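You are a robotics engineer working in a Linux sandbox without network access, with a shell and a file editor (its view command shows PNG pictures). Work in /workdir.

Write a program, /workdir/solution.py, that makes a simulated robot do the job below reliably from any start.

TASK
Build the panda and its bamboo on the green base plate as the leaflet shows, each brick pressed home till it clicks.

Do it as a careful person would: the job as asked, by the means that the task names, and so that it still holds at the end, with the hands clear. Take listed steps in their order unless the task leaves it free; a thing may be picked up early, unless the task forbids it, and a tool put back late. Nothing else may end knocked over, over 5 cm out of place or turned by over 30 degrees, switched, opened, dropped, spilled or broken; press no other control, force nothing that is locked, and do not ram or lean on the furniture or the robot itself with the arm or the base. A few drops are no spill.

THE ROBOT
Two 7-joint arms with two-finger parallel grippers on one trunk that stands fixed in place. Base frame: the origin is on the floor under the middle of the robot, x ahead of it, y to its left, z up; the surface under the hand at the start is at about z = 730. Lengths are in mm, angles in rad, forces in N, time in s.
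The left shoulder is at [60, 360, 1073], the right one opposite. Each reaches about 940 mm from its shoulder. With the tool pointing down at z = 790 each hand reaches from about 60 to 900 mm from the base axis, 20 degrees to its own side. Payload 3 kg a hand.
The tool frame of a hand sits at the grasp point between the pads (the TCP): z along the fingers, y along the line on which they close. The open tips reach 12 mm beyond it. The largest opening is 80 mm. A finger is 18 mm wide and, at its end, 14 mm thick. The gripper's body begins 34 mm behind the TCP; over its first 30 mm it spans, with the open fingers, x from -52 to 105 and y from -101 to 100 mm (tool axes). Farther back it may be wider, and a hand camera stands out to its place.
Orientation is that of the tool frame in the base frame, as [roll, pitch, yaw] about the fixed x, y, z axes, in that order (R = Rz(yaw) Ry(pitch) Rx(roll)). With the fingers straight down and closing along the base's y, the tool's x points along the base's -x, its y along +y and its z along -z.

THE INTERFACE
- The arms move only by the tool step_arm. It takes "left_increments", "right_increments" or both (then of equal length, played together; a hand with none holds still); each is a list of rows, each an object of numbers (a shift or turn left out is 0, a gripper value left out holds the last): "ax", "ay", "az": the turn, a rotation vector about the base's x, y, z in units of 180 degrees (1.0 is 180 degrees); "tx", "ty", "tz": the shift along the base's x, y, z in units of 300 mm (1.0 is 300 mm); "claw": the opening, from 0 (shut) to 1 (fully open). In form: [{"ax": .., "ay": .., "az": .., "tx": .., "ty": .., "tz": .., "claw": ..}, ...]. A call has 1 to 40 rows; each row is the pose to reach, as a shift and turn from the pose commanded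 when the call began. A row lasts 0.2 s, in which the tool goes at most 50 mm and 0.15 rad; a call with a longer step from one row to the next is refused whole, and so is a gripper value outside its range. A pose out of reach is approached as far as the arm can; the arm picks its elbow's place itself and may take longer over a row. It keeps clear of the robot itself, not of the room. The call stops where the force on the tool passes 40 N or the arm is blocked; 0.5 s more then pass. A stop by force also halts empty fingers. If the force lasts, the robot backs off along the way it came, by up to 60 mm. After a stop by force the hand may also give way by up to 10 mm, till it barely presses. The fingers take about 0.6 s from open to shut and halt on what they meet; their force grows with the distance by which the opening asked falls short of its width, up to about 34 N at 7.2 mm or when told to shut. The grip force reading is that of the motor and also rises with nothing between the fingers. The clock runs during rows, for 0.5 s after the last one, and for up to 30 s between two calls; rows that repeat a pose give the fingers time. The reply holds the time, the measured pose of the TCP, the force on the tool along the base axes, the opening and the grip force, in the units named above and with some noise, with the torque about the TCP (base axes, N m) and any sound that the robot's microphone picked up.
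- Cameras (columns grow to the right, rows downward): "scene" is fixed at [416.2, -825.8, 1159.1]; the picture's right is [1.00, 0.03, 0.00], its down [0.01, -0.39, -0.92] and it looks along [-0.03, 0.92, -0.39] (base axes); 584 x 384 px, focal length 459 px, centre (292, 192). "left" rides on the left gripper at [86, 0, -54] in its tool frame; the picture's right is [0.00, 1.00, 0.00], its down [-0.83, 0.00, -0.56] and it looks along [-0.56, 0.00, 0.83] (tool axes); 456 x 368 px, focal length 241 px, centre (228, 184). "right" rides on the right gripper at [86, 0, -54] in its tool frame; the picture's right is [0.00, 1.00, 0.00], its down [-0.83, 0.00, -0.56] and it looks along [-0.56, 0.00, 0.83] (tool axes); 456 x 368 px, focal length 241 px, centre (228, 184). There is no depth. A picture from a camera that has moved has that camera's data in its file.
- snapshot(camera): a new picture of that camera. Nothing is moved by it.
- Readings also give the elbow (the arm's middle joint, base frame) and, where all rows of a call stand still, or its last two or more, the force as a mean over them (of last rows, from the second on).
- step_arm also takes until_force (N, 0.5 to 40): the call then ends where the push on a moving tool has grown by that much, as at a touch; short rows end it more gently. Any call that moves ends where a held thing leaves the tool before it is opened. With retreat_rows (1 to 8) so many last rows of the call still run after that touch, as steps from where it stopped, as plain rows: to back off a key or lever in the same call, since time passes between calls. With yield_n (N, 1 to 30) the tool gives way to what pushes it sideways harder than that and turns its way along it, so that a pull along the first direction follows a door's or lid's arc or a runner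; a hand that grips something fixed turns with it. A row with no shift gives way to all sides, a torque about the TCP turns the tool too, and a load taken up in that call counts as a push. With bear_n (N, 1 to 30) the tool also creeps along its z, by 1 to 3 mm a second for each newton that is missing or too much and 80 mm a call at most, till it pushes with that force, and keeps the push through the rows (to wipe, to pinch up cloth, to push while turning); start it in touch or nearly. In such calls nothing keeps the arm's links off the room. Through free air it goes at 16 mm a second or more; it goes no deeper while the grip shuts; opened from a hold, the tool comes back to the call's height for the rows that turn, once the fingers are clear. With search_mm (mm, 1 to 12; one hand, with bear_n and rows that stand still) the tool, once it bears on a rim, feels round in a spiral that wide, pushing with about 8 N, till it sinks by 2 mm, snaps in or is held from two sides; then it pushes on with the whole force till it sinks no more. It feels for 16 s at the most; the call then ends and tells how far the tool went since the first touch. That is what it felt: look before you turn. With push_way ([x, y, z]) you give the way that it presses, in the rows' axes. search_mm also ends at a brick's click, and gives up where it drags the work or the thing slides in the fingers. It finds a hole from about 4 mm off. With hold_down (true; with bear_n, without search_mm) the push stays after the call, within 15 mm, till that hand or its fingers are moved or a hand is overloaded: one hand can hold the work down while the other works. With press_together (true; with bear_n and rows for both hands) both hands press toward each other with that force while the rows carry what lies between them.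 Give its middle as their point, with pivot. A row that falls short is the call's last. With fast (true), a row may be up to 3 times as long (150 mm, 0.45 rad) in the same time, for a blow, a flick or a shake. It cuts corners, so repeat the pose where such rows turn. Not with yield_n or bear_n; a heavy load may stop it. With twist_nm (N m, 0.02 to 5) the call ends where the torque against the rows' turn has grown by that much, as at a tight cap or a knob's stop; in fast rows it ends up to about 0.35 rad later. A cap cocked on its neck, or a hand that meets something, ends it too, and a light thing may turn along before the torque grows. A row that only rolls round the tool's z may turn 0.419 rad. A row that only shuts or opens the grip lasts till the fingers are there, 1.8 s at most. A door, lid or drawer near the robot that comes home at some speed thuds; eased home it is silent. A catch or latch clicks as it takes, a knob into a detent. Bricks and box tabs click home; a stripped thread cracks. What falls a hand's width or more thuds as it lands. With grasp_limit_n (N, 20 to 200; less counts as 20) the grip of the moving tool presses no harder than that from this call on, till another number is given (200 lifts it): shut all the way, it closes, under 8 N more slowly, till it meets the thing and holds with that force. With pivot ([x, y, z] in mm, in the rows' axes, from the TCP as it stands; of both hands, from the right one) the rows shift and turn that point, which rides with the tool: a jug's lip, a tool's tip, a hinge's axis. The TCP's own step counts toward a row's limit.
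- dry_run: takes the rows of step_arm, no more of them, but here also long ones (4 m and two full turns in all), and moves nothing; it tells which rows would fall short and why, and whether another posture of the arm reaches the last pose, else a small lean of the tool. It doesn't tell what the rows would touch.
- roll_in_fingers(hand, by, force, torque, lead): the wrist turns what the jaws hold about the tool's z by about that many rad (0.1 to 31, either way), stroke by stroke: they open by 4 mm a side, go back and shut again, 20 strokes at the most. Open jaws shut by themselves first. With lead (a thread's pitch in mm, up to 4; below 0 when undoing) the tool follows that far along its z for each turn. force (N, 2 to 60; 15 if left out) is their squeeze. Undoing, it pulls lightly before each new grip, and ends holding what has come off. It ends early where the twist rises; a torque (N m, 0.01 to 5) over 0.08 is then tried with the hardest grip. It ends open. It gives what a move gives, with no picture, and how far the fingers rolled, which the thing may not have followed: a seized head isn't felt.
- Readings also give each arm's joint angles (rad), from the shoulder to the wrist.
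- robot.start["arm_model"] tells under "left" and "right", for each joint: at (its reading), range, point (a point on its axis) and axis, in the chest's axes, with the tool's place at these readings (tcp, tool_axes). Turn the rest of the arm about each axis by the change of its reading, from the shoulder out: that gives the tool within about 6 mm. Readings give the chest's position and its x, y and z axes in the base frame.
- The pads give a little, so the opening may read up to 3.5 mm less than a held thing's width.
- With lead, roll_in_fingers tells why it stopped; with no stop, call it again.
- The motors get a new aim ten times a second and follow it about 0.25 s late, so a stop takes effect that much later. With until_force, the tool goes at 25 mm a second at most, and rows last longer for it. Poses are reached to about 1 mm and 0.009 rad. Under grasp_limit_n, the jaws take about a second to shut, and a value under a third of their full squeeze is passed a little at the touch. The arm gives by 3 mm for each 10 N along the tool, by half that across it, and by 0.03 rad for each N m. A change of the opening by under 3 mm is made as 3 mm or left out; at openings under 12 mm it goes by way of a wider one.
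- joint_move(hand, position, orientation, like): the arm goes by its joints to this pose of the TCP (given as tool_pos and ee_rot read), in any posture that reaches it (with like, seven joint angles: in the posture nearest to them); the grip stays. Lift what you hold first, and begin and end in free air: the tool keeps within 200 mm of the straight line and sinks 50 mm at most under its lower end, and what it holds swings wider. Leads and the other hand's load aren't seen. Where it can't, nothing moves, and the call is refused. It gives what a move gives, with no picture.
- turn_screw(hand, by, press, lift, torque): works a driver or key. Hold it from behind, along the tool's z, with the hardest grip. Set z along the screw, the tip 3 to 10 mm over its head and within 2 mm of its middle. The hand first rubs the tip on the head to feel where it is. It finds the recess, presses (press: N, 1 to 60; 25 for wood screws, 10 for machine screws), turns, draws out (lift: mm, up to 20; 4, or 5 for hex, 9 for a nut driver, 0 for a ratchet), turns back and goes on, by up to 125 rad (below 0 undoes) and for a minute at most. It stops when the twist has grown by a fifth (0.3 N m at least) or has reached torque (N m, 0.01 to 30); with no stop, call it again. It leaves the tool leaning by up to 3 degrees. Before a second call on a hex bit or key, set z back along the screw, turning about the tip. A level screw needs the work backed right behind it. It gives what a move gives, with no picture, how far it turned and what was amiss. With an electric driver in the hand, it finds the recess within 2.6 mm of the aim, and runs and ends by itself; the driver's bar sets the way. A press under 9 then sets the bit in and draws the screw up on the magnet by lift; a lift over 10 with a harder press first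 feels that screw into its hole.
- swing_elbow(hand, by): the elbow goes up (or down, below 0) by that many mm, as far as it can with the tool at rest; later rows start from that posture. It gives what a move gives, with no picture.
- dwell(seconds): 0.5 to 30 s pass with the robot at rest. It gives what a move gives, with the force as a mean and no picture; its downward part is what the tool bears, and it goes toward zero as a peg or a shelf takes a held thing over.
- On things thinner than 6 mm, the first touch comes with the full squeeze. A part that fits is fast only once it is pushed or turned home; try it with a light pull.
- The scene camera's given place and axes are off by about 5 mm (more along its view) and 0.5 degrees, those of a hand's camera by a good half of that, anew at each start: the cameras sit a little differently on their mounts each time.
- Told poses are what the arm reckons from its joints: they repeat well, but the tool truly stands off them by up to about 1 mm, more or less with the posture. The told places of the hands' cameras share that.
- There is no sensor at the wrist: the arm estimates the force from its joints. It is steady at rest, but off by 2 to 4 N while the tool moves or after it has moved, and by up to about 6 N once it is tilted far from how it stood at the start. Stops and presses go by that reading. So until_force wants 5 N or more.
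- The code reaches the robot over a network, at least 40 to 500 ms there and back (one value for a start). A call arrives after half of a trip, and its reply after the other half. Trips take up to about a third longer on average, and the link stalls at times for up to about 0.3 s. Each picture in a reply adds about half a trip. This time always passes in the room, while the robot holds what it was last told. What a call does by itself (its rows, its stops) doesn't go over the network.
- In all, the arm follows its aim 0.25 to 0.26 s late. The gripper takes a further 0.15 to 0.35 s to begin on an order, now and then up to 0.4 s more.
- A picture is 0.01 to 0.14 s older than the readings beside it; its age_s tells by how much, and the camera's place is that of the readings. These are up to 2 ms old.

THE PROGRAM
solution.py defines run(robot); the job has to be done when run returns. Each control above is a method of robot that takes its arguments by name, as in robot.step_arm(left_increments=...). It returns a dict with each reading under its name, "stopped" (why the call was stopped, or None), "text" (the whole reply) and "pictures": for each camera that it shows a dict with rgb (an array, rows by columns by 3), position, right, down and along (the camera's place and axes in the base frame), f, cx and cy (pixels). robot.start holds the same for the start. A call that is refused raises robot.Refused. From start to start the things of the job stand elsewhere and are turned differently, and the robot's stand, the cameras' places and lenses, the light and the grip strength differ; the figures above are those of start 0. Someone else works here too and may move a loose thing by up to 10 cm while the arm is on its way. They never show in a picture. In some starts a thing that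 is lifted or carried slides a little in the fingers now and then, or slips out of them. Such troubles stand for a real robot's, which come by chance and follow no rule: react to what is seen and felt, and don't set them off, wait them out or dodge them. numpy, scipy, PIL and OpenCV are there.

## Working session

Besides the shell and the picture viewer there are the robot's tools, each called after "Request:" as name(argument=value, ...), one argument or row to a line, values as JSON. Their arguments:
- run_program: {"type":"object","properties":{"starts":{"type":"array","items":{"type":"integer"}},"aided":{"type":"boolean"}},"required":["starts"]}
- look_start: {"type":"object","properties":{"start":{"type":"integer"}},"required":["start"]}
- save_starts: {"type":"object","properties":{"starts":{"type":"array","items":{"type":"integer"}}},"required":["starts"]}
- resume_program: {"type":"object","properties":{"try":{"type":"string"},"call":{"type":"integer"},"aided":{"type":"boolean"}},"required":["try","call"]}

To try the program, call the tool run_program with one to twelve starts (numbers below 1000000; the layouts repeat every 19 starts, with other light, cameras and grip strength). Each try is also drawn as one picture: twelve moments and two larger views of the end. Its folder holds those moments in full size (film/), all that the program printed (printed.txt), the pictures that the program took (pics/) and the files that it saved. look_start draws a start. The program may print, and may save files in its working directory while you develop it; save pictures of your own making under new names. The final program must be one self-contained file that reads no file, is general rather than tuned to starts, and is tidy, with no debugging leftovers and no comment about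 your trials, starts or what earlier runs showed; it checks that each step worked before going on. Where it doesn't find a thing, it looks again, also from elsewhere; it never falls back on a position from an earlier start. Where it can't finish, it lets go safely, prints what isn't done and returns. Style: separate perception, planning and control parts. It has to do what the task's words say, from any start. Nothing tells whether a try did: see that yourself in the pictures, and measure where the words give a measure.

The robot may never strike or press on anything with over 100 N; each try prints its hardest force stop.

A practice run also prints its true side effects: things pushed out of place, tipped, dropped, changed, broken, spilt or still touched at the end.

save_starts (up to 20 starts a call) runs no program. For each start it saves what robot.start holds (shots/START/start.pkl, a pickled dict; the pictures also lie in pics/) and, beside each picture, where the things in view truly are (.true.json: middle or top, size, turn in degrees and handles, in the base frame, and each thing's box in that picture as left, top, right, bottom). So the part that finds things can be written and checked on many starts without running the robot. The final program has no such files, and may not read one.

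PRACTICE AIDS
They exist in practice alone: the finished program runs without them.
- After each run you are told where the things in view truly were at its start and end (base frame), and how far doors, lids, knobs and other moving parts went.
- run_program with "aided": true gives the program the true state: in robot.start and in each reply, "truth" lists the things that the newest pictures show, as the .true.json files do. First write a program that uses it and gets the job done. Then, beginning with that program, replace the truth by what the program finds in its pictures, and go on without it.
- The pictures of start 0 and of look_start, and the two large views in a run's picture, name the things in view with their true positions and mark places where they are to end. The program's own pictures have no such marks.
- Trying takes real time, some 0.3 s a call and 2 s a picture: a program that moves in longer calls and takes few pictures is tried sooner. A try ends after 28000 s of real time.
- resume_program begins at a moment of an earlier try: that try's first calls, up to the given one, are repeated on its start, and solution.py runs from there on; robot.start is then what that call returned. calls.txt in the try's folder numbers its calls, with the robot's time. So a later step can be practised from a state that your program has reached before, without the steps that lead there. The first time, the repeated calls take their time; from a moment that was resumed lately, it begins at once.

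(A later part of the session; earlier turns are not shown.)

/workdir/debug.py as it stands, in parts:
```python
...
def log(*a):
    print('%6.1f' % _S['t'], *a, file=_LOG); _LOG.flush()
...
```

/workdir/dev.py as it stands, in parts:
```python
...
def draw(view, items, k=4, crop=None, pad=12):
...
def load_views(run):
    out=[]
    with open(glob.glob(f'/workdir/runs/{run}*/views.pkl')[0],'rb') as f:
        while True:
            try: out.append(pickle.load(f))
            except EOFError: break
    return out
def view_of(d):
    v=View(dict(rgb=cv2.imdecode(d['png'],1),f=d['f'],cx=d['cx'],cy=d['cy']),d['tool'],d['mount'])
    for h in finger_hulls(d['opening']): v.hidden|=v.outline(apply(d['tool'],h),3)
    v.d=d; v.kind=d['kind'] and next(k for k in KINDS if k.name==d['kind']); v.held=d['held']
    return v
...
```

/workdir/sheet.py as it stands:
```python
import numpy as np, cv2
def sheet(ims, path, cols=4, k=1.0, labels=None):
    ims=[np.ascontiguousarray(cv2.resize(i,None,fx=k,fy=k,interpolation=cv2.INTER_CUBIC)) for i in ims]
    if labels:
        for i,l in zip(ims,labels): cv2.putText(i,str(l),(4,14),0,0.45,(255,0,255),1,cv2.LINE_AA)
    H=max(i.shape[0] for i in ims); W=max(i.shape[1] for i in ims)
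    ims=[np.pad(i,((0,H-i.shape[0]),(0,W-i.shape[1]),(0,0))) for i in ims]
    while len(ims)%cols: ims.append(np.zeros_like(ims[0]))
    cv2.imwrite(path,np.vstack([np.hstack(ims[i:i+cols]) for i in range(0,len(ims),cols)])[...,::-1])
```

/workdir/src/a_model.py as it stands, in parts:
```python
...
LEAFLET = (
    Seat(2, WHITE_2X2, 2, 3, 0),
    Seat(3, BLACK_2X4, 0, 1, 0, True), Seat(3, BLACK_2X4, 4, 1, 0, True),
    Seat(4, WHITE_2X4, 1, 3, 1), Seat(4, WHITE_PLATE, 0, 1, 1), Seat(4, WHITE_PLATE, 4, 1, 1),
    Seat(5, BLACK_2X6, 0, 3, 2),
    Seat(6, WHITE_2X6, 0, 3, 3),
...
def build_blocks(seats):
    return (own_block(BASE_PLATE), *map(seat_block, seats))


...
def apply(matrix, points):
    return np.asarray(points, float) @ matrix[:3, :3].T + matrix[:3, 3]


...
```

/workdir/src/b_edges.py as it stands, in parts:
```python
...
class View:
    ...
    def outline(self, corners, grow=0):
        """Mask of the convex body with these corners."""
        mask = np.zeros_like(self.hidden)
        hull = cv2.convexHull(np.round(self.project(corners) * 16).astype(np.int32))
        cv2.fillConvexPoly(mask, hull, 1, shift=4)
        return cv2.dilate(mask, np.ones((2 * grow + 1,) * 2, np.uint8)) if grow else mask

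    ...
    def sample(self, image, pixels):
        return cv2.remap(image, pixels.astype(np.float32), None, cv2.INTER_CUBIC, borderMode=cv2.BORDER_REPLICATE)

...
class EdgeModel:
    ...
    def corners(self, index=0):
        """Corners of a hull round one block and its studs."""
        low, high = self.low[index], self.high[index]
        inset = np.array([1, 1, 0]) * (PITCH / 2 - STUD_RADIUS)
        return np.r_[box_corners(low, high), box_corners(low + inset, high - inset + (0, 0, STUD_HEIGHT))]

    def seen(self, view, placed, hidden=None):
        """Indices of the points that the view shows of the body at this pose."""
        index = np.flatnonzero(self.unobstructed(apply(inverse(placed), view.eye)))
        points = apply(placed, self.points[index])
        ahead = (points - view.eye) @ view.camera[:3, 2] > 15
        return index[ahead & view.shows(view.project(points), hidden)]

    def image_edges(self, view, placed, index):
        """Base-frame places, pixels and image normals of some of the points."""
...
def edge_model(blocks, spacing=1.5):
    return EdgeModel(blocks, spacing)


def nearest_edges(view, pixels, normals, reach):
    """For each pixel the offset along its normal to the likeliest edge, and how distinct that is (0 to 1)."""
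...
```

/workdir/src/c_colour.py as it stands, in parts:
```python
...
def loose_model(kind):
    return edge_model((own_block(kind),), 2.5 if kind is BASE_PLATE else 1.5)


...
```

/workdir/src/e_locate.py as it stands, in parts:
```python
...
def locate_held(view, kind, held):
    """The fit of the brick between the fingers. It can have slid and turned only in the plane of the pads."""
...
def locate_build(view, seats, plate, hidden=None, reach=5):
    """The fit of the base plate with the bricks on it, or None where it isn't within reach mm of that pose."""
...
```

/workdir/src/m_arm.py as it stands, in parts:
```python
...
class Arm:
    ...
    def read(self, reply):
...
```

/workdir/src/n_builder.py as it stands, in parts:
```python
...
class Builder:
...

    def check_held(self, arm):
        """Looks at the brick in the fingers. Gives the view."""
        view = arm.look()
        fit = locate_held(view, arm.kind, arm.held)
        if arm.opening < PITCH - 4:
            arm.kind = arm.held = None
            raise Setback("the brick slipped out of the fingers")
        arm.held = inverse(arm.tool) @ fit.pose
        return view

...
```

```bash
cd /workdir; cut -c1-160 runs/020_start0/log.txt | grep -v fingers | sed 's/  */ /g' | head -150
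```

```text
 0.0 == seat 4 white 2x2 plate cpu 1 call 128
 0.0 move left white 2x2 plate direct [340.3 539.8 743.5] w 32.0 lean 0
 220.1 #0 identify white 2x2 plate -> white 2x2 brick 0.76 [341.2 533. 730.2] [ 1. -6.9 0.1 0. -0.2 0.8]
 220.1 move left white 2x2 plate RELOCATE [651.4 281.2 748.4] w 32.0 lean 6
 224.1 #1 identify white 2x2 plate -> 0.68 [649.6 280.9 733.7] [ -0.2 -0.7 -1.4 -54.1 37.5 -25.4]
 228.0 feel 7 free left [-0.2 0.6 -0.3] F [1.1 0.7 0.9] w 42.9
 230.4 #2 held 0.66 [ 0.4 -0. -1.3 -0.3 0. -1.3]
 234.3 #3 held 0.66 [ 0.1 0.1 -0.1 -0.1 -0. -1.8]
 238.2 feel 5 touch left [-0.4 0.5 5.2] F [0.5 0.7 0.9] w 30.8
 240.5 move left white 2x2 plate direct [405.7 32.5 749.5] w 32.0 lean 0
 242.1 #4 identify white 2x2 plate -> 0.85 [406.1 32.9 736.3] [ 0.3 0.4 0.2 0. -0.3 11.7]
 245.4 feel 7 free left [ 0. -0.4 0. ] F [ 1.6 -0.2 1.1] w 42.9
 249.6 #5 held 0.38 [-0.2 0.1 -0.8 0.4 0. -0.5]
 249.6 #5 build 0.70 [-0.6 0.1 0.3 0.8 -0.3 3.8]
 252.4 feel 7 free left [ 0.4 0. -0.1] F [ 1.6 -0.5 1. ] w 30.8 rel [-0.3 -0.1 8.9] [-3.7 0.2 0.3]
 256.1 feel 19.2 touch left [ 1.9 -1.5 10.8] F [0.1 0.6 1.6] w 30.8 rel [-0.4 0.2 0.1] [-1.7 -0.8 0.3]
 264.2 HEARD click
 264.2 feel 30.0 touch left [ 1.6 -0.9 16. ] F [-0.6 1.9 4.5] w 0.0
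 265.2 == seat 5 white 2x2 plate cpu 3 call 159
 265.2 move left white 2x2 plate RELOCATE [520.7 477.4 749.7] w 32.0 lean 2
 269.9 #6 identify white 2x2 plate -> 0.74 [521.4 476.4 734.3] [ 0.7 -0.5 -1.9 -1.1 6.5 -13. ]
 274.0 feel 7 free left [-0.1 0.7 -0.5] F [-0.2 0.4 0.7] w 49.0
 276.9 #7 held 0.68 [-5. 0.2 -3.2 0.2 35.3 -2.6]
 281.6 #8 held 0.74 [ 0. 0.1 -0. 0.7 -0. -3.2]
 285.6 feel 5 touch left [0.3 0.7 6.5] F [ 0.5 0. -0.5] w 31.2
 288.0 move left white 2x2 plate direct [406.2 32.7 749.5] w 32.0 lean 0
 289.8 #9 identify white 2x2 plate -> 0.83 [405.8 32.5 736.3] [-0.4 -0.2 0.2 0.1 -0.3 11.3]
 293.1 feel 7 free left [-0.5 0.2 -0.2] F [-1. 0.7 1.4] w 42.9
 296.9 #10 held 0.46 [-0. 0.1 -1.3 0.4 -0. -0.4]
 296.9 #10 build 0.75 [-0.9 -2.3 0.3 -1.4 -1.2 2.8]
 299.6 feel 7 free left [ 0.2 -0.4 -0.3] F [0.2 1.2 1. ] w 30.8 rel [-0.3 0.3 8.7] [-0.7 0.1 -6.6]
 300.6 lower_onto [-0.9 0.6 0.3] rel [-0.2 0.1 7.7] [-0.7 0.1 2.4]
 303.9 feel 19.2 touch left [ 1. -1. 10.7] F [-0.3 1.1 2.4] w 30.8 rel [0.5 0. 0.2] [5.3 1.1 5.5]
 312.1 HEARD click
 312.1 feel 30.0 touch left [ 1.9 -2.2 15.6] F [-0.3 2.1 4.1] w 0.0
 313.1 == seat 6 black 2x6 brick cpu 5 call 188
 313.1 move left black 2x6 brick RELOCATE [ 427.8 -171.5 755.8] w 32.0 lean 0
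 317.0 #11 identify black 2x6 brick -> 0.72 [ 427.9 -159.2 736. ] [ 0.3 0.2 -0.3 -0.3 -0. 7.3]
 320.5 feel 7 free left [ 0.5 -0.2 -0.6] F [ 0.3 -0.1 0.9] w 43.3
 323.1 #12 held 0.65 [ -0.3 0.1 -0.7 0.1 -11.4 -3.6]
 325.7 #13 held 0.67 [ 0. -0. 0. 0.2 0. -0. ]
 329.6 feel 5 touch left [ 0.3 -0. 4.1] F [2.1 0.4 0.1] w 30.8
 332.3 move left black 2x6 brick direct [ 478.3 -111.9 755.6] w 32.0 lean 0
 334.4 #14 identify black 2x6 brick -> 0.76 [ 478.5 -111.8 735.9] [ 0.2 0.1 -0.2 -0.5 -0.1 5.6]
 337.8 feel 7 free left [-0. 0.2 -0.2] F [ 0.5 -0.3 0.8] w 42.9
 342.2 #15 held 0.61 [-0.2 0.2 -0.4 0.8 -0.3 0.1]
 342.2 #15 build 0.71 [ -0.7 -2.1 0.2 -0.9 1.3 -12.6]
 344.7 feel 7 free left [ 0. -0. -0.3] F [-0.6 -0.7 0.2] w 30.8 rel [ 0. -0. 8.7] [ 0.9 -0.2 -2.6]
 348.3 feel 27.0 touch left [ 2.2 -1.8 17.6] F [0.1 0. 2.7] w 30.8 rel [-0.2 -0.5 3.7] [ 0.9 7.8 -2.6]
 350.0 feel 35 free left [ 0.5 -1.4 7.7] F [ 0.1 -1.7 17.3] w 30.8 rel [-0.5 0.6 1.2] [ 21.9 -16.4 -2.6]
 351.2 press_held [ 1.9 -0.5 1.7] rel [0.2 1.6 1.6] [ 7.9 -13.4 -1.6]
 359.0 feel 30.0 touch left [ 0.6 -0.8 16.1] F [-2.5 -0.2 3.9] w 0.0
 365.6 feel 30.0 touch left [ 2. -2.6 15.8] F [-1.7 -0.6 4.1] w 0.0
 372.0 HEARD click
 372.0 feel 30.0 touch left [ 2.4 -0.6 15.6] F [-1.4 0.5 3.7] w 0.0
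 373.1 == seat 7 white 2x6 brick cpu 7 call 224
 373.1 move left white 2x6 brick direct [ 355.5 -229.1 755.8] w 32.0 lean 0
 375.9 #16 identify white 2x6 brick -> 0.84 [ 355.8 -229.1 736.3] [ 0.2 0.1 -0. -1.3 0.4 -3.4]
 379.5 feel 7 free left [-1.5 0.5 -0.4] F [ 0.3 -0.1 1.1] w 43.3
 384.6 #17 held 0.71 [-0. 0.2 -0.5 -0.8 -0. -5.5]
 384.6 #17 build 0.66 [-1.9 2.3 0.3 0.5 0.2 0.2]
 387.2 feel 7 free left [-1. 0.7 0.1] F [-0.7 -0.2 0.9] w 30.8 rel [0.5 1.2 9.1] [ 0. -6.8 -1.2]
 388.2 lower_onto [0.6 0.6 1.2] rel [-0.2 0.4 7.8] [ -4. 2.4 -10.2]
 389.2 lower_onto [0.4 0.2 1.4] rel [-0.2 0.2 6.7] [-4. 2.4 -1.2]
 392.4 feel 27.0 touch left [ 0.7 -0.6 16.5] F [ 0.2 -0.6 1.5] w 30.8 rel [-0.1 0.1 2.8] [ 0. 6.4 -1.2]
 394.2 feel 35 free left [ 0.2 -0.9 10. ] F [-3.7 2.5 22. ] w 30.8 rel [-0.8 -0.3 2.7] [13. -7.8 7.8]
 395.2 feel 35 free left [ 0.3 -0.6 9.2] F [-3.9 5.8 21.8] w 30.8 rel [-0.7 -0.4 1.8] [-16. 28.3 9.8]
 396.2 feel 35 free left [ 0.3 -0.5 9.8] F [-6.5 6.9 24.2] w 30.8 rel [-0.6 -0.5 1.5] [-17. -3.8 9.8]
 397.2 feel 35 free left [ 0.6 -1.2 9.6] F [-3.5 1.8 20.1] w 31.2 rel [-1.1 -0.6 1. ] [16. 21.4 11.7]
 398.4 press_held [ 0.2 -0.6 2.6] rel [-1.4 -1. 1.7] [ 9. 9.4 11.8]
 406.8 feel 30.0 touch left [ 1.4 -0.7 15.8] F [-0.1 0.3 4.7] w 0.0
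 413.4 feel 30.0 touch left [ 1.6 -2.4 15.6] F [-1.7 1.1 5.6] w 0.0
 419.6 HEARD click
 419.6 feel 30.0 touch left [ 2.3 -0.3 15.7] F [-0.5 1.4 1.3] w 0.0
 420.6 == seat 8 white 2x2 brick cpu 8 call 252
 420.6 move left white 2x2 brick direct [341.2 533. 749.7] w 32.0 lean 0
 424.8 #18 identify white 2x2 brick -> 0.84 [340.6 533.3 730. ] [-0.7 0.3 -0.2 -0.3 0. 3.2]
 428.4 feel 7 free left [ 0. -0.2 -0.6] F [ 0.1 -0.5 1.5] w 42.6
 434.4 #19 held 0.74 [ 0.1 0.2 1.8 0.3 0.1 -1.2]
 434.4 #19 build 0.65 [-0.5 -0.3 -0.2 0.9 2.2 6.9]
 436.9 feel 7 free left [ 0.1 -0.1 -0.2] F [-0.1 0.1 1.3] w 30.8 rel [-0.1 -0.1 8.8] [ 0.2 -1.9 -8.5]
 437.9 lower_onto [0. 0.3 1.5] rel [-0.3 -0.4 7.8] [ 0.2 -1.9 7.5]
 438.8 lower_onto [ 1. -0.4 1.2] rel [-0.2 -0.1 6.7] [ 0.2 -1.9 -1.5]
 441.9 HEARD click
 441.9 feel 19.2 touch left [ 1.4 -1.6 11.3] F [-0.5 -0.6 2.4] w 30.8 rel [-0.4 0. 0.8] [ 0.2 0.1 -1.4]
 444.7 == seat 9 black 1x2 brick cpu 10 call 266
 444.7 move left black 1x2 brick direct [409.6 198.8 755.5] w 32.0 lean 0
 447.5 #20 identify black 1x2 brick -> 0.62 [412. 199. 736.] [ -0.2 -1.3 -0. -0.1 -0. -10. ]
 450.8 feel 7 free left [ 0.4 0.4 -0.2] F [ 1. -0.1 1.5] w 42.6
 455.9 #21 held 0.62 [-1.1 0.1 0.5 0.4 -0. -0.6]
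 455.9 #21 build 0.66 [ 0.5 -0.1 0.5 -0.2 2.4 -0.7]
 457.6 #22 held 0.63 [-0.3 0. 0.1 0.7 0. -1.1]
 462.1 #23 held 0.57 [ 0.4 0. -0.6 0.6 0. -0.9]
 466.1 feel 5 touch left [ 0.1 -0.1 4. ] F [0.1 0.5 1.7] w 30.8
 468.9 move left black 1x2 brick direct [409. 31.1 755.6] w 32.0 lean 0
 471.1 #24 identify black 1x2 brick -> 0.78 [405.9 32.1 735.9] [-0.2 0.3 -0.2 -0. -0.2 10.5]
 474.5 feel 7 free left [-0.1 0.6 -0.1] F [ 0.8 -0.5 0.5] w 42.9
 480.2 #25 held 0.74 [ -0.9 0.1 -0.5 0.6 -30.1 -0.9]
 480.2 #25 build 0.68 [-0.3 -0.2 0.4 1.5 2.9 0.4]
 482.9 feel 7 touch left [-0.2 -1.8 8.7] F [ 0.7 0.2 -0.3] w 30.8 rel [-1.8 -0.1 17.7] [0.3 1. 3.5]
 482.9 SETBACK the brick met something over its seat
 483.9 #26 held 0.75 [-0.1 -0. 0. 0.3 -0. -0.9]
 488.3 #27 held 0.67 [-0.1 0. 1.7 0.1 -0. -0.2]
 492.2 feel 5 touch left [ 0.1 -1.4 3.6] F [-0.6 -0.2 0.9] w 30.8
 494.8 move left black 1x2 brick direct [409. 29.8 755.6] w 32.0 lean 0
 496.6 #28 identify black 1x2 brick -> 0.75 [404.8 30.9 736. ] [-1.3 0.4 -0.1 -0.1 -0.2 17.7]
 499.9 feel 7 free left [-0.8 0.2 0.3] F [0.2 0.1 1.7] w 42.6
 506.1 #29 held 0.68 [-1.2 0.2 -0.3 1.1 28.4 -1.4]
 506.1 #29 build 0.66 [-0.2 0. 0.2 -0. 3.3 -0.1]
 507.7 #30 held 0.68 [ 0.1 0. -0.1 0.9 0. -1.3]
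 512.2 #31 held 0.58 [ 0. -0.1 0.1 0.3 -0. -0.7]
 516.1 feel 5 touch left [-0.3 0.5 3.6] F [0. 1.1 3.1] w 30.8
 518.5 move left black 1x2 brick direct [408.6 31.8 755.6] w 32.0 lean 0
 520.5 #32 identify black 1x2 brick -> 0.76 [404.6 33.1 736. ] [-1.1 0.6 -0.1 -0. -0.1 -1.2]
 523.9 feel 7 free left [-0.3 -0.6 -0.1] F [ 0.4 -0.6 0.3] w 42.9
 530.1 #33 held 0.66 [-0.9 0.2 0.3 0.1 0. 0.4]
 530.1 #33 build 0.66 [ 0.1 -0. 0.8 0. 2.9 -1.6]
 532.5 feel 7 free left [-0.2 -0.2 0.4] F [-0.1 -1.6 1.1] w 30.8 rel [-0.2 0.1 9.4] [2.1 1.5 1.9]
 536.1 HEARD click
 536.1 feel 16.0 touch left [ 0.8 -1.6 8.7] F [-1. 0.2 1.8] w 30.8 rel [-0.6 0.4 -1.1] [ 2.1 -0.7 1.9]
 538.8 == seat 10 black 1x2 brick cpu 13 call 327
 538.8 move left black 1x2 brick direct [489.1 413.5 755.7] w 32.0 lean 0
 542.1 #34 identify black 1x2 brick -> 0.77 [492. 409.6 736. ] [ 1.1 -1.5 -0.2 -0.2 -0.1 -21.5]
 545.5 feel 7 free left [0.1 0.9 0.1] F [0.8 0.5 0.4] w 42.9
 550.3 #35 held 0.70 [-0.8 0.2 2.2 0.7 37.1 -0.8]
 550.3 #35 build 0.68 [-0.3 1.5 0.4 -0. 0.4 -6. ]
 553.0 feel 7 free left [-0.4 0.8 -0.6] F [-0.1 -0.1 1. ] w 30.8 rel [0.8 0.5 8.4] [-4. -2.3 2.1]
 554.0 lower_onto [0.6 0. 0.4] rel [-0.2 -0.1 8.3] [-4. -2.3 2.1]
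 556.7 feel 16.0 touch left [ 2. -0. 11.6] F [-1.1 0.4 2.6] w 30.8 rel [ 0.1 -0.7 3. ] [-2. 4.9 2.3]
 558.1 feel 35 free left [1.1 0.4 6.3] F [ 1.1 2.4 13.9] w 30.8 rel [-0.1 -0.5 3. ] [-13. -11.3 0.8]
 559.1 feel 35 free left [ 1.3 -0. 6.1] F [ 1. 3.3 14.4] w 30.8 rel [-0.3 -0.5 2.9] [20. 17.8 0.2]
 560.1 feel 35 free left [ 1.3 -0.1 6.2] F [ 0.2 2.7 14.5] w 30.8 rel [-0.5 -0.3 2.9] [-13. 12.9 1.5]
 561.1 feel 35 free left [ 1.1 -0.2 6.1] F [-0.3 2.6 14.2] w 30.8 rel [-0.6 -0.5 2.8] [ 24. -13.3 1.3]
 562.2 press_held [-0.8 -0.6 0.4] rel [-1.7 0.7 3.6] [ 5. -4.3 -3.1]
 563.2 #36 held 0.71 [ 0. 0. -0. 0.4 0. -0.7]
 563.2 #36 build 0.65 [-0.4 -0.5 -0.1 0.1 2. 1.8]
 566.0 feel 7 free left [-1. -0.3 -0.8] F [-0.2 -0.7 0.3] w 30.8 rel [-0.5 1. 8.2] [ 3. -4.8 -4.2]
 567.0 lower_onto [ 0.3 -0.2 1.2] rel [-0.1 -0.1 8.3] [ 5. -4.8 -4.2]
 569.8 feel 16.0 touch left [ 0.8 -1.4 11.7] F [-1.3 0.3 1.7] w 30.8 rel [-0.5 -0.5 3.2] [ 8. -2.8 -4.1]
 571.1 feel 35 free left [ 0.1 -0.7 6.3] F [-2.9 0.2 14.3] w 30.8 rel [-0.1 -0.3 3.2] [-18. -18.7 -2.4]
 572.1 feel 35 free left [ 0.2 -0.9 6.3] F [-0.9 1.6 14.5] w 30.8 rel [-0.1 -0.4 3.3] [15. 16.4 3.9]
 573.0 feel 35 free left [ 0.5 -0.7 6.4] F [-1. 0.7 14.4] w 30.8 rel [-0. -0.6 3.5] [-18. 18.4 -0.6]
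 574.0 feel 35 free left [ 0.3 -0.7 5.7] F [-2.3 -0.6 14.4] w 30.8 rel [-0. -0.5 3. ] [ 19. -16.8 -3. ]
 575.2 press_held [ 0.1 -0.2 0.5] rel [ 0.8 -0.6 3.9] [-3. -4.8 -2.2]
 576.2 #37 held 0.70 [ 0. -0. -0. 0.3 0. -0.4]
 576.2 #37 build 0.68 [ 0.4 0.5 -0.3 -0.6 3.4 0.6]
 579.0 feel 7 free left [-0.7 0.8 -0.2] F [0.5 0.6 1.4] w 30.8 rel [0.7 0.9 8.8] [-3. -5.1 -2.3]
 580.0 lower_onto [0.6 0.3 0.2] rel [-0.5 -0.4 7.8] [-3. -5.1 -2.3]
 582.6 feel 16.0 touch left [ 0.9 -0.7 12.7] F [-1.1 0. 2.7] w 30.8 rel [-0.5 -0.6 3.5] [-3. -5.1 -2.3]
 584.0 feel 35 free left [ 0.8 -0.4 6.7] F [-4.1 4.5 17.1] w 30.8 rel [-0.8 -1.3 3.5] [-13. -15.1 5.5]
```

```bash
cd /workdir; rm -f v/*.png; cat > t.py <<'EOF'
exec(open('dev.py').read())
V=load_views('020')
ims=[]
for n in (21,25,35,5,10,19):
    v=view_of(V[n]); f=locate_held(v,v.kind,v.held)
    c=(160,190,300,340)
    ims.append(cv2.resize((255*(v.rgb[c[1]:c[3],c[0]:c[2]]/255.)**0.6).astype(np.uint8),None,fx=3,fy=3,interpolation=cv2.INTER_CUBIC))
    ims.append(draw(v,[(loose_model(v.kind),f.pose,v.hidden*0)],k=3,crop=c))
sheet(ims,'v/a.png',4)
EOF
python3 t.py
```

```text
(no output)
```

View /workdir/v/a.png

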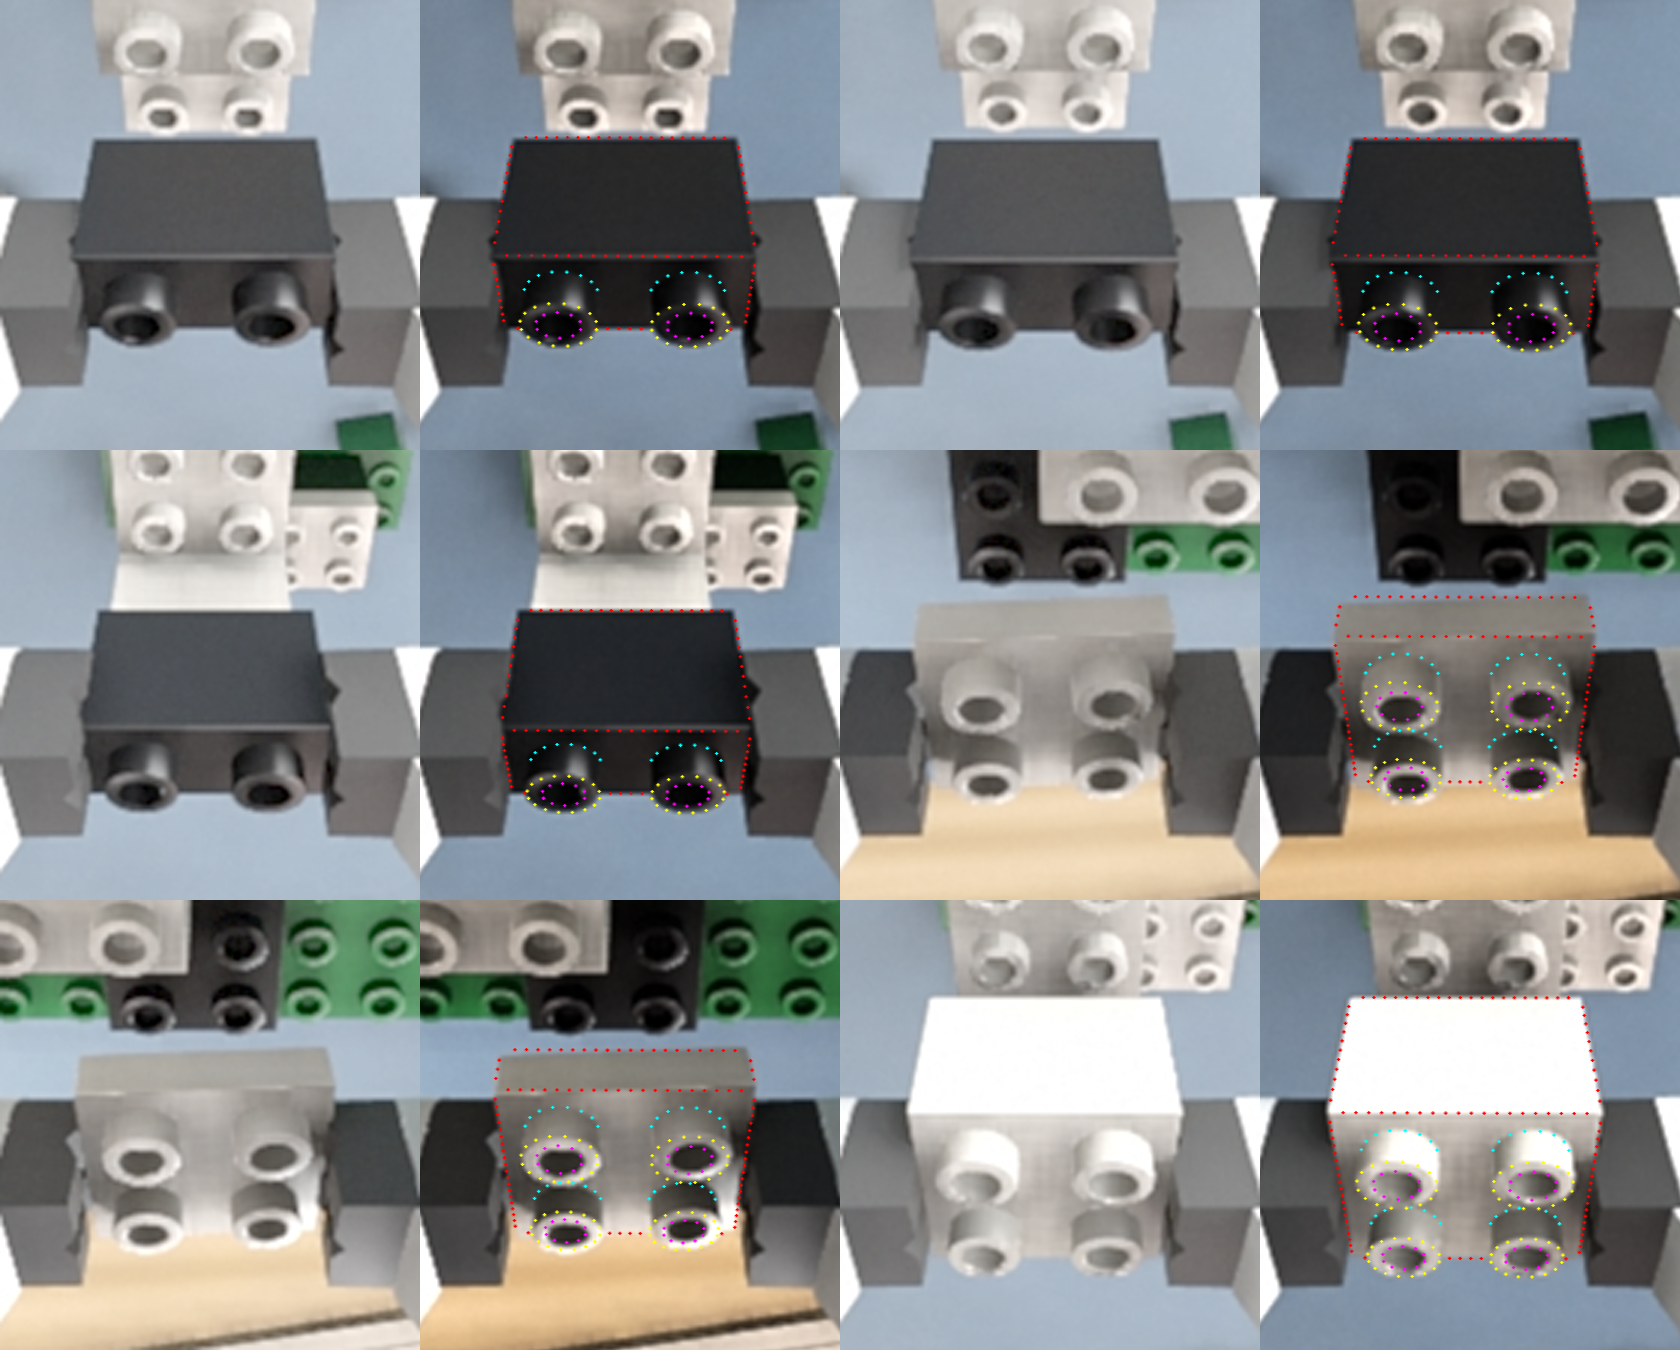

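```bash
cd /workdir; cut -c1-160 runs/020_start0/log.txt | sed 's/  */ /g' | awk '$1>584' | grep -v "fingers\|feel 35\|feel 7 free\|lower_onto\|press_held" | head -70
```

```text
 589.2 #38 held 0.70 [-0. -0. 0. 0.1 0. -0.1]
 589.2 #38 build 0.68 [ 0.3 -0.7 0.1 -1.1 4.3 -0.1]
 594.9 feel 16.0 touch left [ 1.9 -1. 12.4] F [-0.4 -0.4 2.5] w 30.8 rel [ 0.1 -0.5 3.1] [ 1. -3.3 1. ]
 601.4 #39 held 0.70 [-0.1 -0. 0. 0.4 -0. -0.6]
 601.4 #39 build 0.68 [ 0.1 0.4 0. -0.4 3.8 -1.1]
 606.9 feel 16.0 touch left [ 1.5 -1.5 11.6] F [-0.5 -1.3 1.8] w 30.8 rel [-0.5 -0.2 3. ] [ 3. -5.7 -0.4]
 613.5 #40 held 0.70 [-0. -0. 0. 0.3 -0. -0.5]
 613.5 #40 build 0.67 [ 0.2 -0.2 0.1 -0.6 3.3 1.2]
 620.9 feel 16.0 touch left [ 0.8 -0.1 12.1] F [-0.2 0.4 1.4] w 30.8 rel [ 0. -0.4 3. ] [ 1. -4. -5.]
 627.5 #41 held 0.70 [ 0. -0. -0. 0.3 -0. -0.4]
 627.5 #41 build 0.67 [-0.2 0.5 -0.2 0. 3.8 0.5]
 633.4 feel 16.0 touch left [ 1.6 -1.3 12.1] F [1.5 0.3 1.2] w 30.8 rel [-0.3 -0.2 3.2] [ 0. -4.3 -1.1]
 641.0 #42 held 0.63 [ 0.1 -0. -0.1 0.2 0. -0.3]
 645.7 STOP stopped in row 13 (left hand): the held thing left the tool; the commanded pose is now the measured one
 645.7 SETBACK the left hand was stopped on its way
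 655.0 stock 9 of 9 B2x2(288 -136 736 q2.2) W1x2(378 -140 736 q2.3) B1x2(402 32 736 q2.2) G2x2(515 -351 736 q2.3) W1x2(299 387 736 q2.3) W2x6(612 -287 736 q2.2)
 655.0 move left black 1x2 brick direct [400. 33. 755.6] w 32.0 lean 0
 660.6 #45 identify black 1x2 brick -> 0.70 [402.5 32.5 736. ] [-0.5 0.2 -0.1 0.1 -0.2 -3.4]
 669.8 #46 held 0.68 [-1.2 0.2 -0.6 0.4 32.4 -0. ]
 669.8 #46 build 0.67 [ 0.4 -0.9 -0.1 -0.1 3.3 0.1]
 675.4 feel 16.0 touch left [ 1.9 -1.1 12.9] F [-0.3 -0.1 1.9] w 30.8 rel [-0. -0.6 3.4] [ 1.8 -0.8 -2.6]
 682.1 #47 held 0.68 [-0.1 0. 0. 0.2 0. -0.1]
 682.1 #47 build 0.68 [-0.3 0.1 -0.6 -0.1 3.8 -0.8]
 689.0 feel 16.0 touch left [ 1.8 -1. 12.6] F [0.4 1.3 1.8] w 30.8 rel [-0. -0.5 3.7] [ 5.8 -2.2 3.3]
 695.6 #48 held 0.68 [-0. 0. 0. 0.1 0. -0. ]
 695.6 #48 build 0.69 [ 0.6 0.4 -0.2 -0.5 3.1 1.3]
 701.9 feel 16.0 touch left [ 1.5 -1.3 13.4] F [0.7 0.8 0.8] w 30.8 rel [-0.2 -0.2 3.9] [-2.2 -0.3 -4. ]
 708.5 #49 held 0.69 [-0. -0. 0. 0.2 0. -0.1]
 708.5 #49 build 0.68 [-0.2 -0.2 -0. -0.7 3.6 -0.3]
 714.8 feel 16.0 touch left [ 1.9 -0.5 12. ] F [-0.4 -0.2 1.7] w 30.8 rel [ 0.5 -0.5 3.4] [ 1.8 -2.5 2.4]
 721.4 #50 held 0.69 [-0.1 -0. 0. 0.2 0. -0.1]
 721.4 #50 build 0.69 [ 0.2 -0.1 -1.1 -0.1 4. -0.4]
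 727.8 feel 16.0 touch left [ 0.9 -1.3 13.2] F [ 0.6 -0.2 1.4] w 30.8 rel [-0.3 -0.6 4.3] [-0.3 -2.7 0.8]
 734.3 #51 held 0.69 [-0. -0. -0. 0.3 0. -0.3]
 734.3 #51 build 0.66 [-0.1 -0.2 -0.1 -1.1 3.4 0.5]
 741.6 feel 16.0 touch left [ 1.7 -0.8 12.1] F [-0.1 0.4 1.8] w 30.8 rel [ 0.1 -0.3 3.2] [ 8.7 -0.8 -2.3]
 748.3 #52 held 0.69 [-0. -0. -0. 0.3 -0. -0.3]
 748.3 #52 build 0.68 [ 0.2 0.1 -1.2 -1.3 3.8 1.2]
 753.7 feel 16.0 touch left [ 1.3 -0.9 14.1] F [-0.6 -0.4 2.3] w 30.8 rel [0.1 0.1 4.6] [ 2.8 -3.3 1.7]
 761.3 #53 held 0.62 [ 0.1 0. -0.1 0.2 0. -0.2]
 765.5 #54 held 0.60 [-0.6 -0.3 0.5 -0.1 -0.1 0. ]
 769.4 feel 5 touch left [ 0. -0.3 3. ] F [0.4 0.1 0.4] w 30.8
 772.1 move left black 1x2 brick direct [402.8 34.5 757.2] w 32.0 lean 12
 774.1 #55 identify black 1x2 brick -> 0.77 [404.9 33. 735.9] [-1. 1.3 -0.2 -0.2 -0.1 10.5]
 783.2 #56 held 0.66 [ -2.1 0.2 -1.2 0.5 -40.1 -0.6]
 783.2 #56 build 0.67 [ 0.1 -0.1 -0.1 0.2 3.6 0.1]
 788.8 feel 16.0 touch left [ 1.8 -0.7 13. ] F [-0.5 -0.2 2.4] w 30.8 rel [ 0.3 -0.6 4. ] [0.3 4.9 4.1]
 795.2 #57 held 0.68 [-0.2 0. 0.1 0.3 -0. -0.3]
 795.2 #57 build 0.67 [ 0.2 0.2 -0.1 0.9 3.8 -0.5]
 801.7 feel 16.0 touch left [ 0.9 -1.3 12.9] F [0.8 0.1 1.2] w 30.8 rel [-0.2 -0.6 3.6] [-1.7 -1.3 2. ]
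 808.4 #58 held 0.65 [-0.2 -0. 0. 0.2 -0. -0.3]
 808.4 #58 build 0.67 [ 0.2 -0.5 -0.4 -0.5 4.2 0.4]
 815.8 feel 16.0 touch left [ 1.3 -0.7 13.2] F [1.3 0.8 1.5] w 30.8 rel [-0.9 -0.2 3.9] [7.4 1.4 0.3]
 822.5 #59 held 0.66 [ 0.1 0. -0.1 0.3 -0. -0.3]
 822.5 #59 build 0.67 [-0.1 -0. -0.2 0. 3.4 -1.2]
 827.7 feel 16.0 touch left [ 2. -0.7 13. ] F [-0.1 0.7 1.2] w 30.8 rel [ 0.4 -0.5 3.7] [ 1.4 -7. 0.4]
 834.5 #60 held 0.67 [ 0.1 0. -0.1 0.3 -0. -0.4]
 834.5 #60 build 0.68 [ 0.1 -0. -1. 0.6 3.9 2.4]
 840.0 feel 16.0 touch left [ 1.3 -1.5 14.1] F [-1. 1.1 2.9] w 30.8 rel [-0.4 -0.1 4.7] [-1.5 -2.3 -0.9]
 846.5 #61 held 0.62 [-0.2 -0. -0.2 0.4 0. -0.7]
 846.5 #61 build 0.66 [ 0.3 0.3 -0.4 -0.1 3.9 -1.2]
 851.7 feel 16.0 touch left [ 1.6 -1.1 13.4] F [0.2 0.4 2.2] w 30.8 rel [ 0. -0.1 4. ] [-3.5 -9.9 1.8]
 858.2 #62 held 0.62 [-0. 0. -0.1 0.4 0. -0.8]
 858.2 #62 build 0.67 [-0.2 -0.5 -0. -0.4 3.8 0.1]
 863.4 feel 16.0 touch left [ 2.2 -0.6 13.1] F [-0.3 0.2 2. ] w 30.8 rel [ 0.5 -0.7 3.7] [ 4.5 -3.4 -0.4]
 871.1 #63 held 0.63 [ 0.2 -0. -0.1 0.1 0. -0.1]
 875.5 #64 held 0.60 [-0.1 -0.1 0.1 -0. -0. -0.4]
 879.5 feel 5 touch left [ 0.1 -0.2 3.4] F [-0.8 0.1 1.1] w 30.8
 881.6 move left black 1x2 brick direct [402.9 34.8 757.2] w 32.0 lean 12
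 883.7 #65 identify black 1x2 brick -> 0.72 [404.5 33.1 735.9] [-1.6 1.2 -0.2 -0.1 -0.1 22.2]
```

```bash
cd /workdir; rm -f v/*.png; cat > t.py <<'EOF'
exec(open('dev.py').read())
V=load_views('020')
ims=[]
for n in (33,46):
    v=view_of(V[n]); f=locate_held(v,v.kind,v.held); d=v.d
    hid=v.hidden|v.outline(apply(f.pose,loose_model(v.kind).corners()),3)
    seats=LEAFLET[:d['seats']]
    b=locate_build(v,seats,d['plate'],hid)
    ims.append(draw(v,[(loose_model(v.kind),f.pose,v.hidden*0),(edge_model(build_blocks(seats)),b.pose,hid)],k=4,crop=(120,0,340,330)))
sheet(ims,'v/a.png',2)
EOF
python3 t.py
```

```text
(no output)
```

View /workdir/v/a.png

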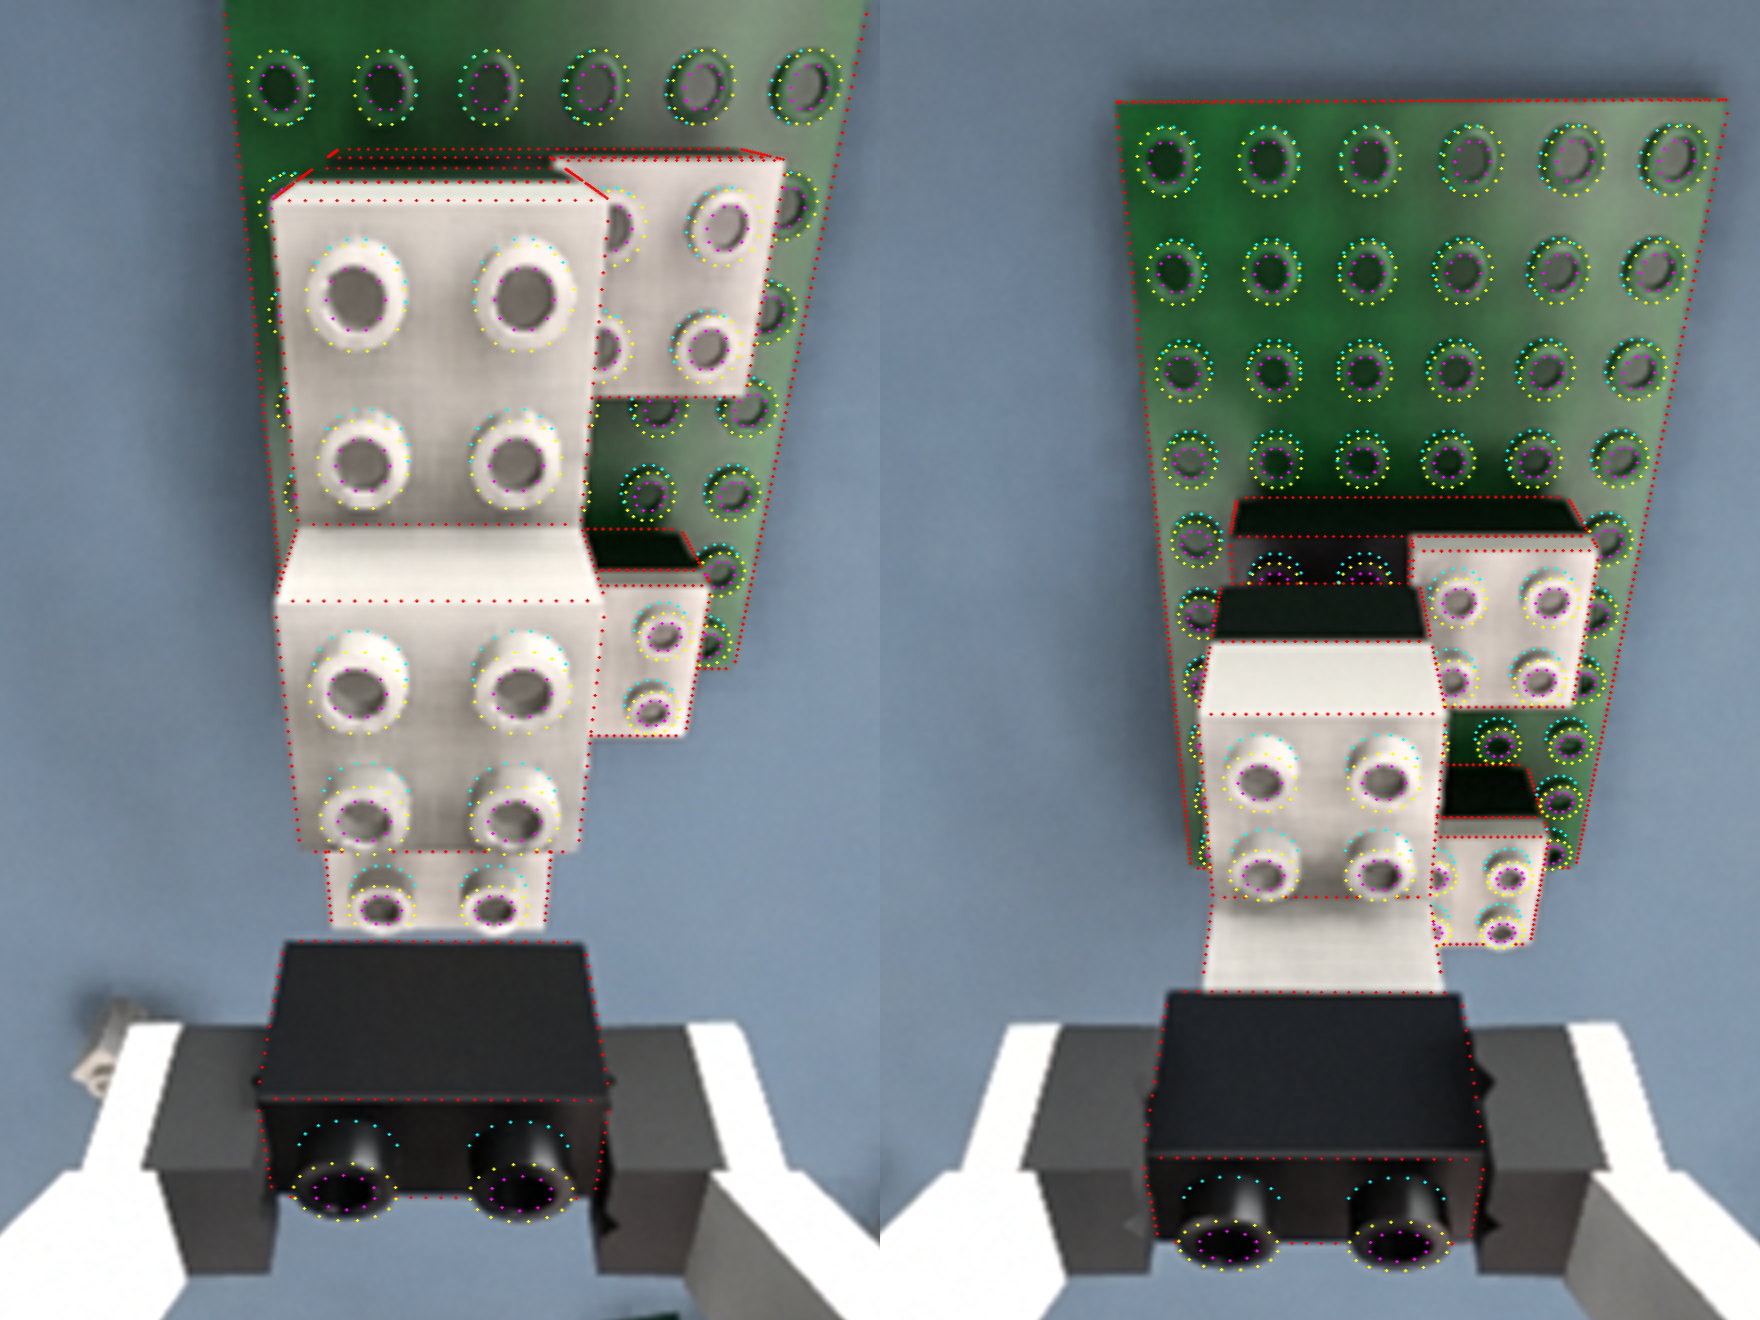

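```bash
cd /workdir; cat > t.py <<'EOF'
exec(open('dev.py').read())
V=load_views('020')+load_views('018')
def regamma(v,g):
    im=255*(v.rgb.astype(np.float32)/255)**g
    v.smooth=cv2.GaussianBlur(im,(0,0),0.6); v.slope_x=cv2.Scharr(v.smooth,cv2.CV_32F,1,0,scale=1/32); v.slope_y=cv2.Scharr(v.smooth,cv2.CV_32F,0,1,scale=1/32)
sel=[d for d in V if d['by']=='check_held' and d['seats']>=3]
sel=[d for d in sel if np.linalg.norm(d['tool'][:2,3]-d['plate'][:2,3])<80][:14]+[d for d in V if d['by']=='check_held' and d['side']=='right']
for g in (1,1.5,2.2):
  for side in ('left','right'):
    R=[]
    for d in sel:
        if d['side']!=side: continue
        v=view_of(d); hid=v.hidden|v.outline(apply(v.tool@v.held,loose_model(v.kind).corners()),5)
        seats=LEAFLET[:d['seats']]; m=edge_model(build_blocks(seats))
        b=locate_build(v,seats,d['plate'],hid)
        if b is None: continue
        orig=v.smooth.sum(2)/3
        regamma(v,g)
        idx=m.seen(v,b.pose,hid); P,px,nr=m.image_edges(v,b.pose,idx)
        off,dis=nearest_edges(v,px,nr,1.0)
        a=v.sample(orig,(px+nr*(off[:,None]+2))[None])[0]; c=v.sample(orig,(px+nr*(off[:,None]-2))[None])[0]
        R.append(np.c_[off*np.sign(a-c),np.abs(np.log((a+4)/(c+4))),dis,m.group[idx],np.maximum(a,c)])
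    R=np.concatenate(R); R=R[R[:,2]>0.6]
    print(g,side,' | '.join('grp%d '%k+' '.join('%.2f(%d)'%(np.median(R[s,0]),s.sum()) for lo,hi in ((0.05,.25),(.25,.6),(.6,1.2),(1.2,9)) for s in [(R[:,3]==k)&(R[:,1]>lo)&(R[:,1]<=hi)] if s.sum()>20) for k in (0,1,2)))
v=view_of(V[46]); print(v.rgb[240:254,225].tolist()); print(v.rgb[262,186:198].tolist()); print(v.rgb[282:295,228].tolist())
EOF
python3 t.py
```

```text
1 left grp0 0.22(1869) 0.03(2873) -0.02(1683) -0.17(2139) | grp1 0.30(1747) 0.14(2598) 0.05(789) -0.34(334) | grp2 0.21(330) -0.01(1272) 0.03(1777) -0.08(646)
1 right grp0 -0.29(163) -0.10(265) -0.15(380) -0.14(112) | grp1 0.17(182) 0.15(301) -0.07(249) -0.30(247) | grp2 0.11(75) 0.12(149) -0.04(531)
1.5 left grp0 0.25(1828) 0.09(2742) 0.06(1645) 0.01(2103) | grp1 0.29(1751) 0.16(2575) 0.10(788) -0.23(346) | grp2 0.20(328) 0.02(1242) 0.09(1784) 0.08(632)
1.5 right grp0 -0.27(153) -0.06(260) -0.05(377) -0.05(114) | grp1 0.18(176) 0.16(288) -0.02(243) -0.21(249) | grp2 0.12(74) 0.15(140) 0.10(528)
2.2 left grp0 0.29(1712) 0.17(2557) 0.21(1423) 0.17(1966) | grp1 0.29(1648) 0.19(2495) 0.15(706) -0.17(324) | grp2 0.19(311) 0.06(1205) 0.17(1743) 0.24(568)
2.2 right grp0 -0.24(145) -0.03(221) 0.05(360) 0.06(114) | grp1 0.20(159) 0.19(240) 0.05(222) -0.11(249) | grp2 0.15(59) 0.19(117) 0.23(499)
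[[214, 210, 202], [211, 207, 200], [211, 206, 199], [212, 207, 200], [213, 208, 201], [218, 214, 206], [218, 213, 206], [172, 169, 164], [85, 85, 83], [30, 31, 32], [32, 34, 36], [34, 36, 40], [34, 37, 40], [33, 37, 40]]
[[80, 81, 81], [81, 82, 83], [83, 84, 84], [75, 76, 77], [42, 43, 45], [25, 26, 29], [26, 28, 32], [27, 30, 33], [27, 30, 33], [28, 31, 35], [31, 35, 38], [32, 34, 39]]
[[34, 37, 41], [34, 37, 40], [35, 37, 40], [35, 37, 40], [34, 36, 39], [47, 47, 50], [65, 65, 67], [45, 44, 46], [28, 26, 27], [30, 27, 28], [31, 28, 28], [31, 28, 29], [31, 28, 28]]
```

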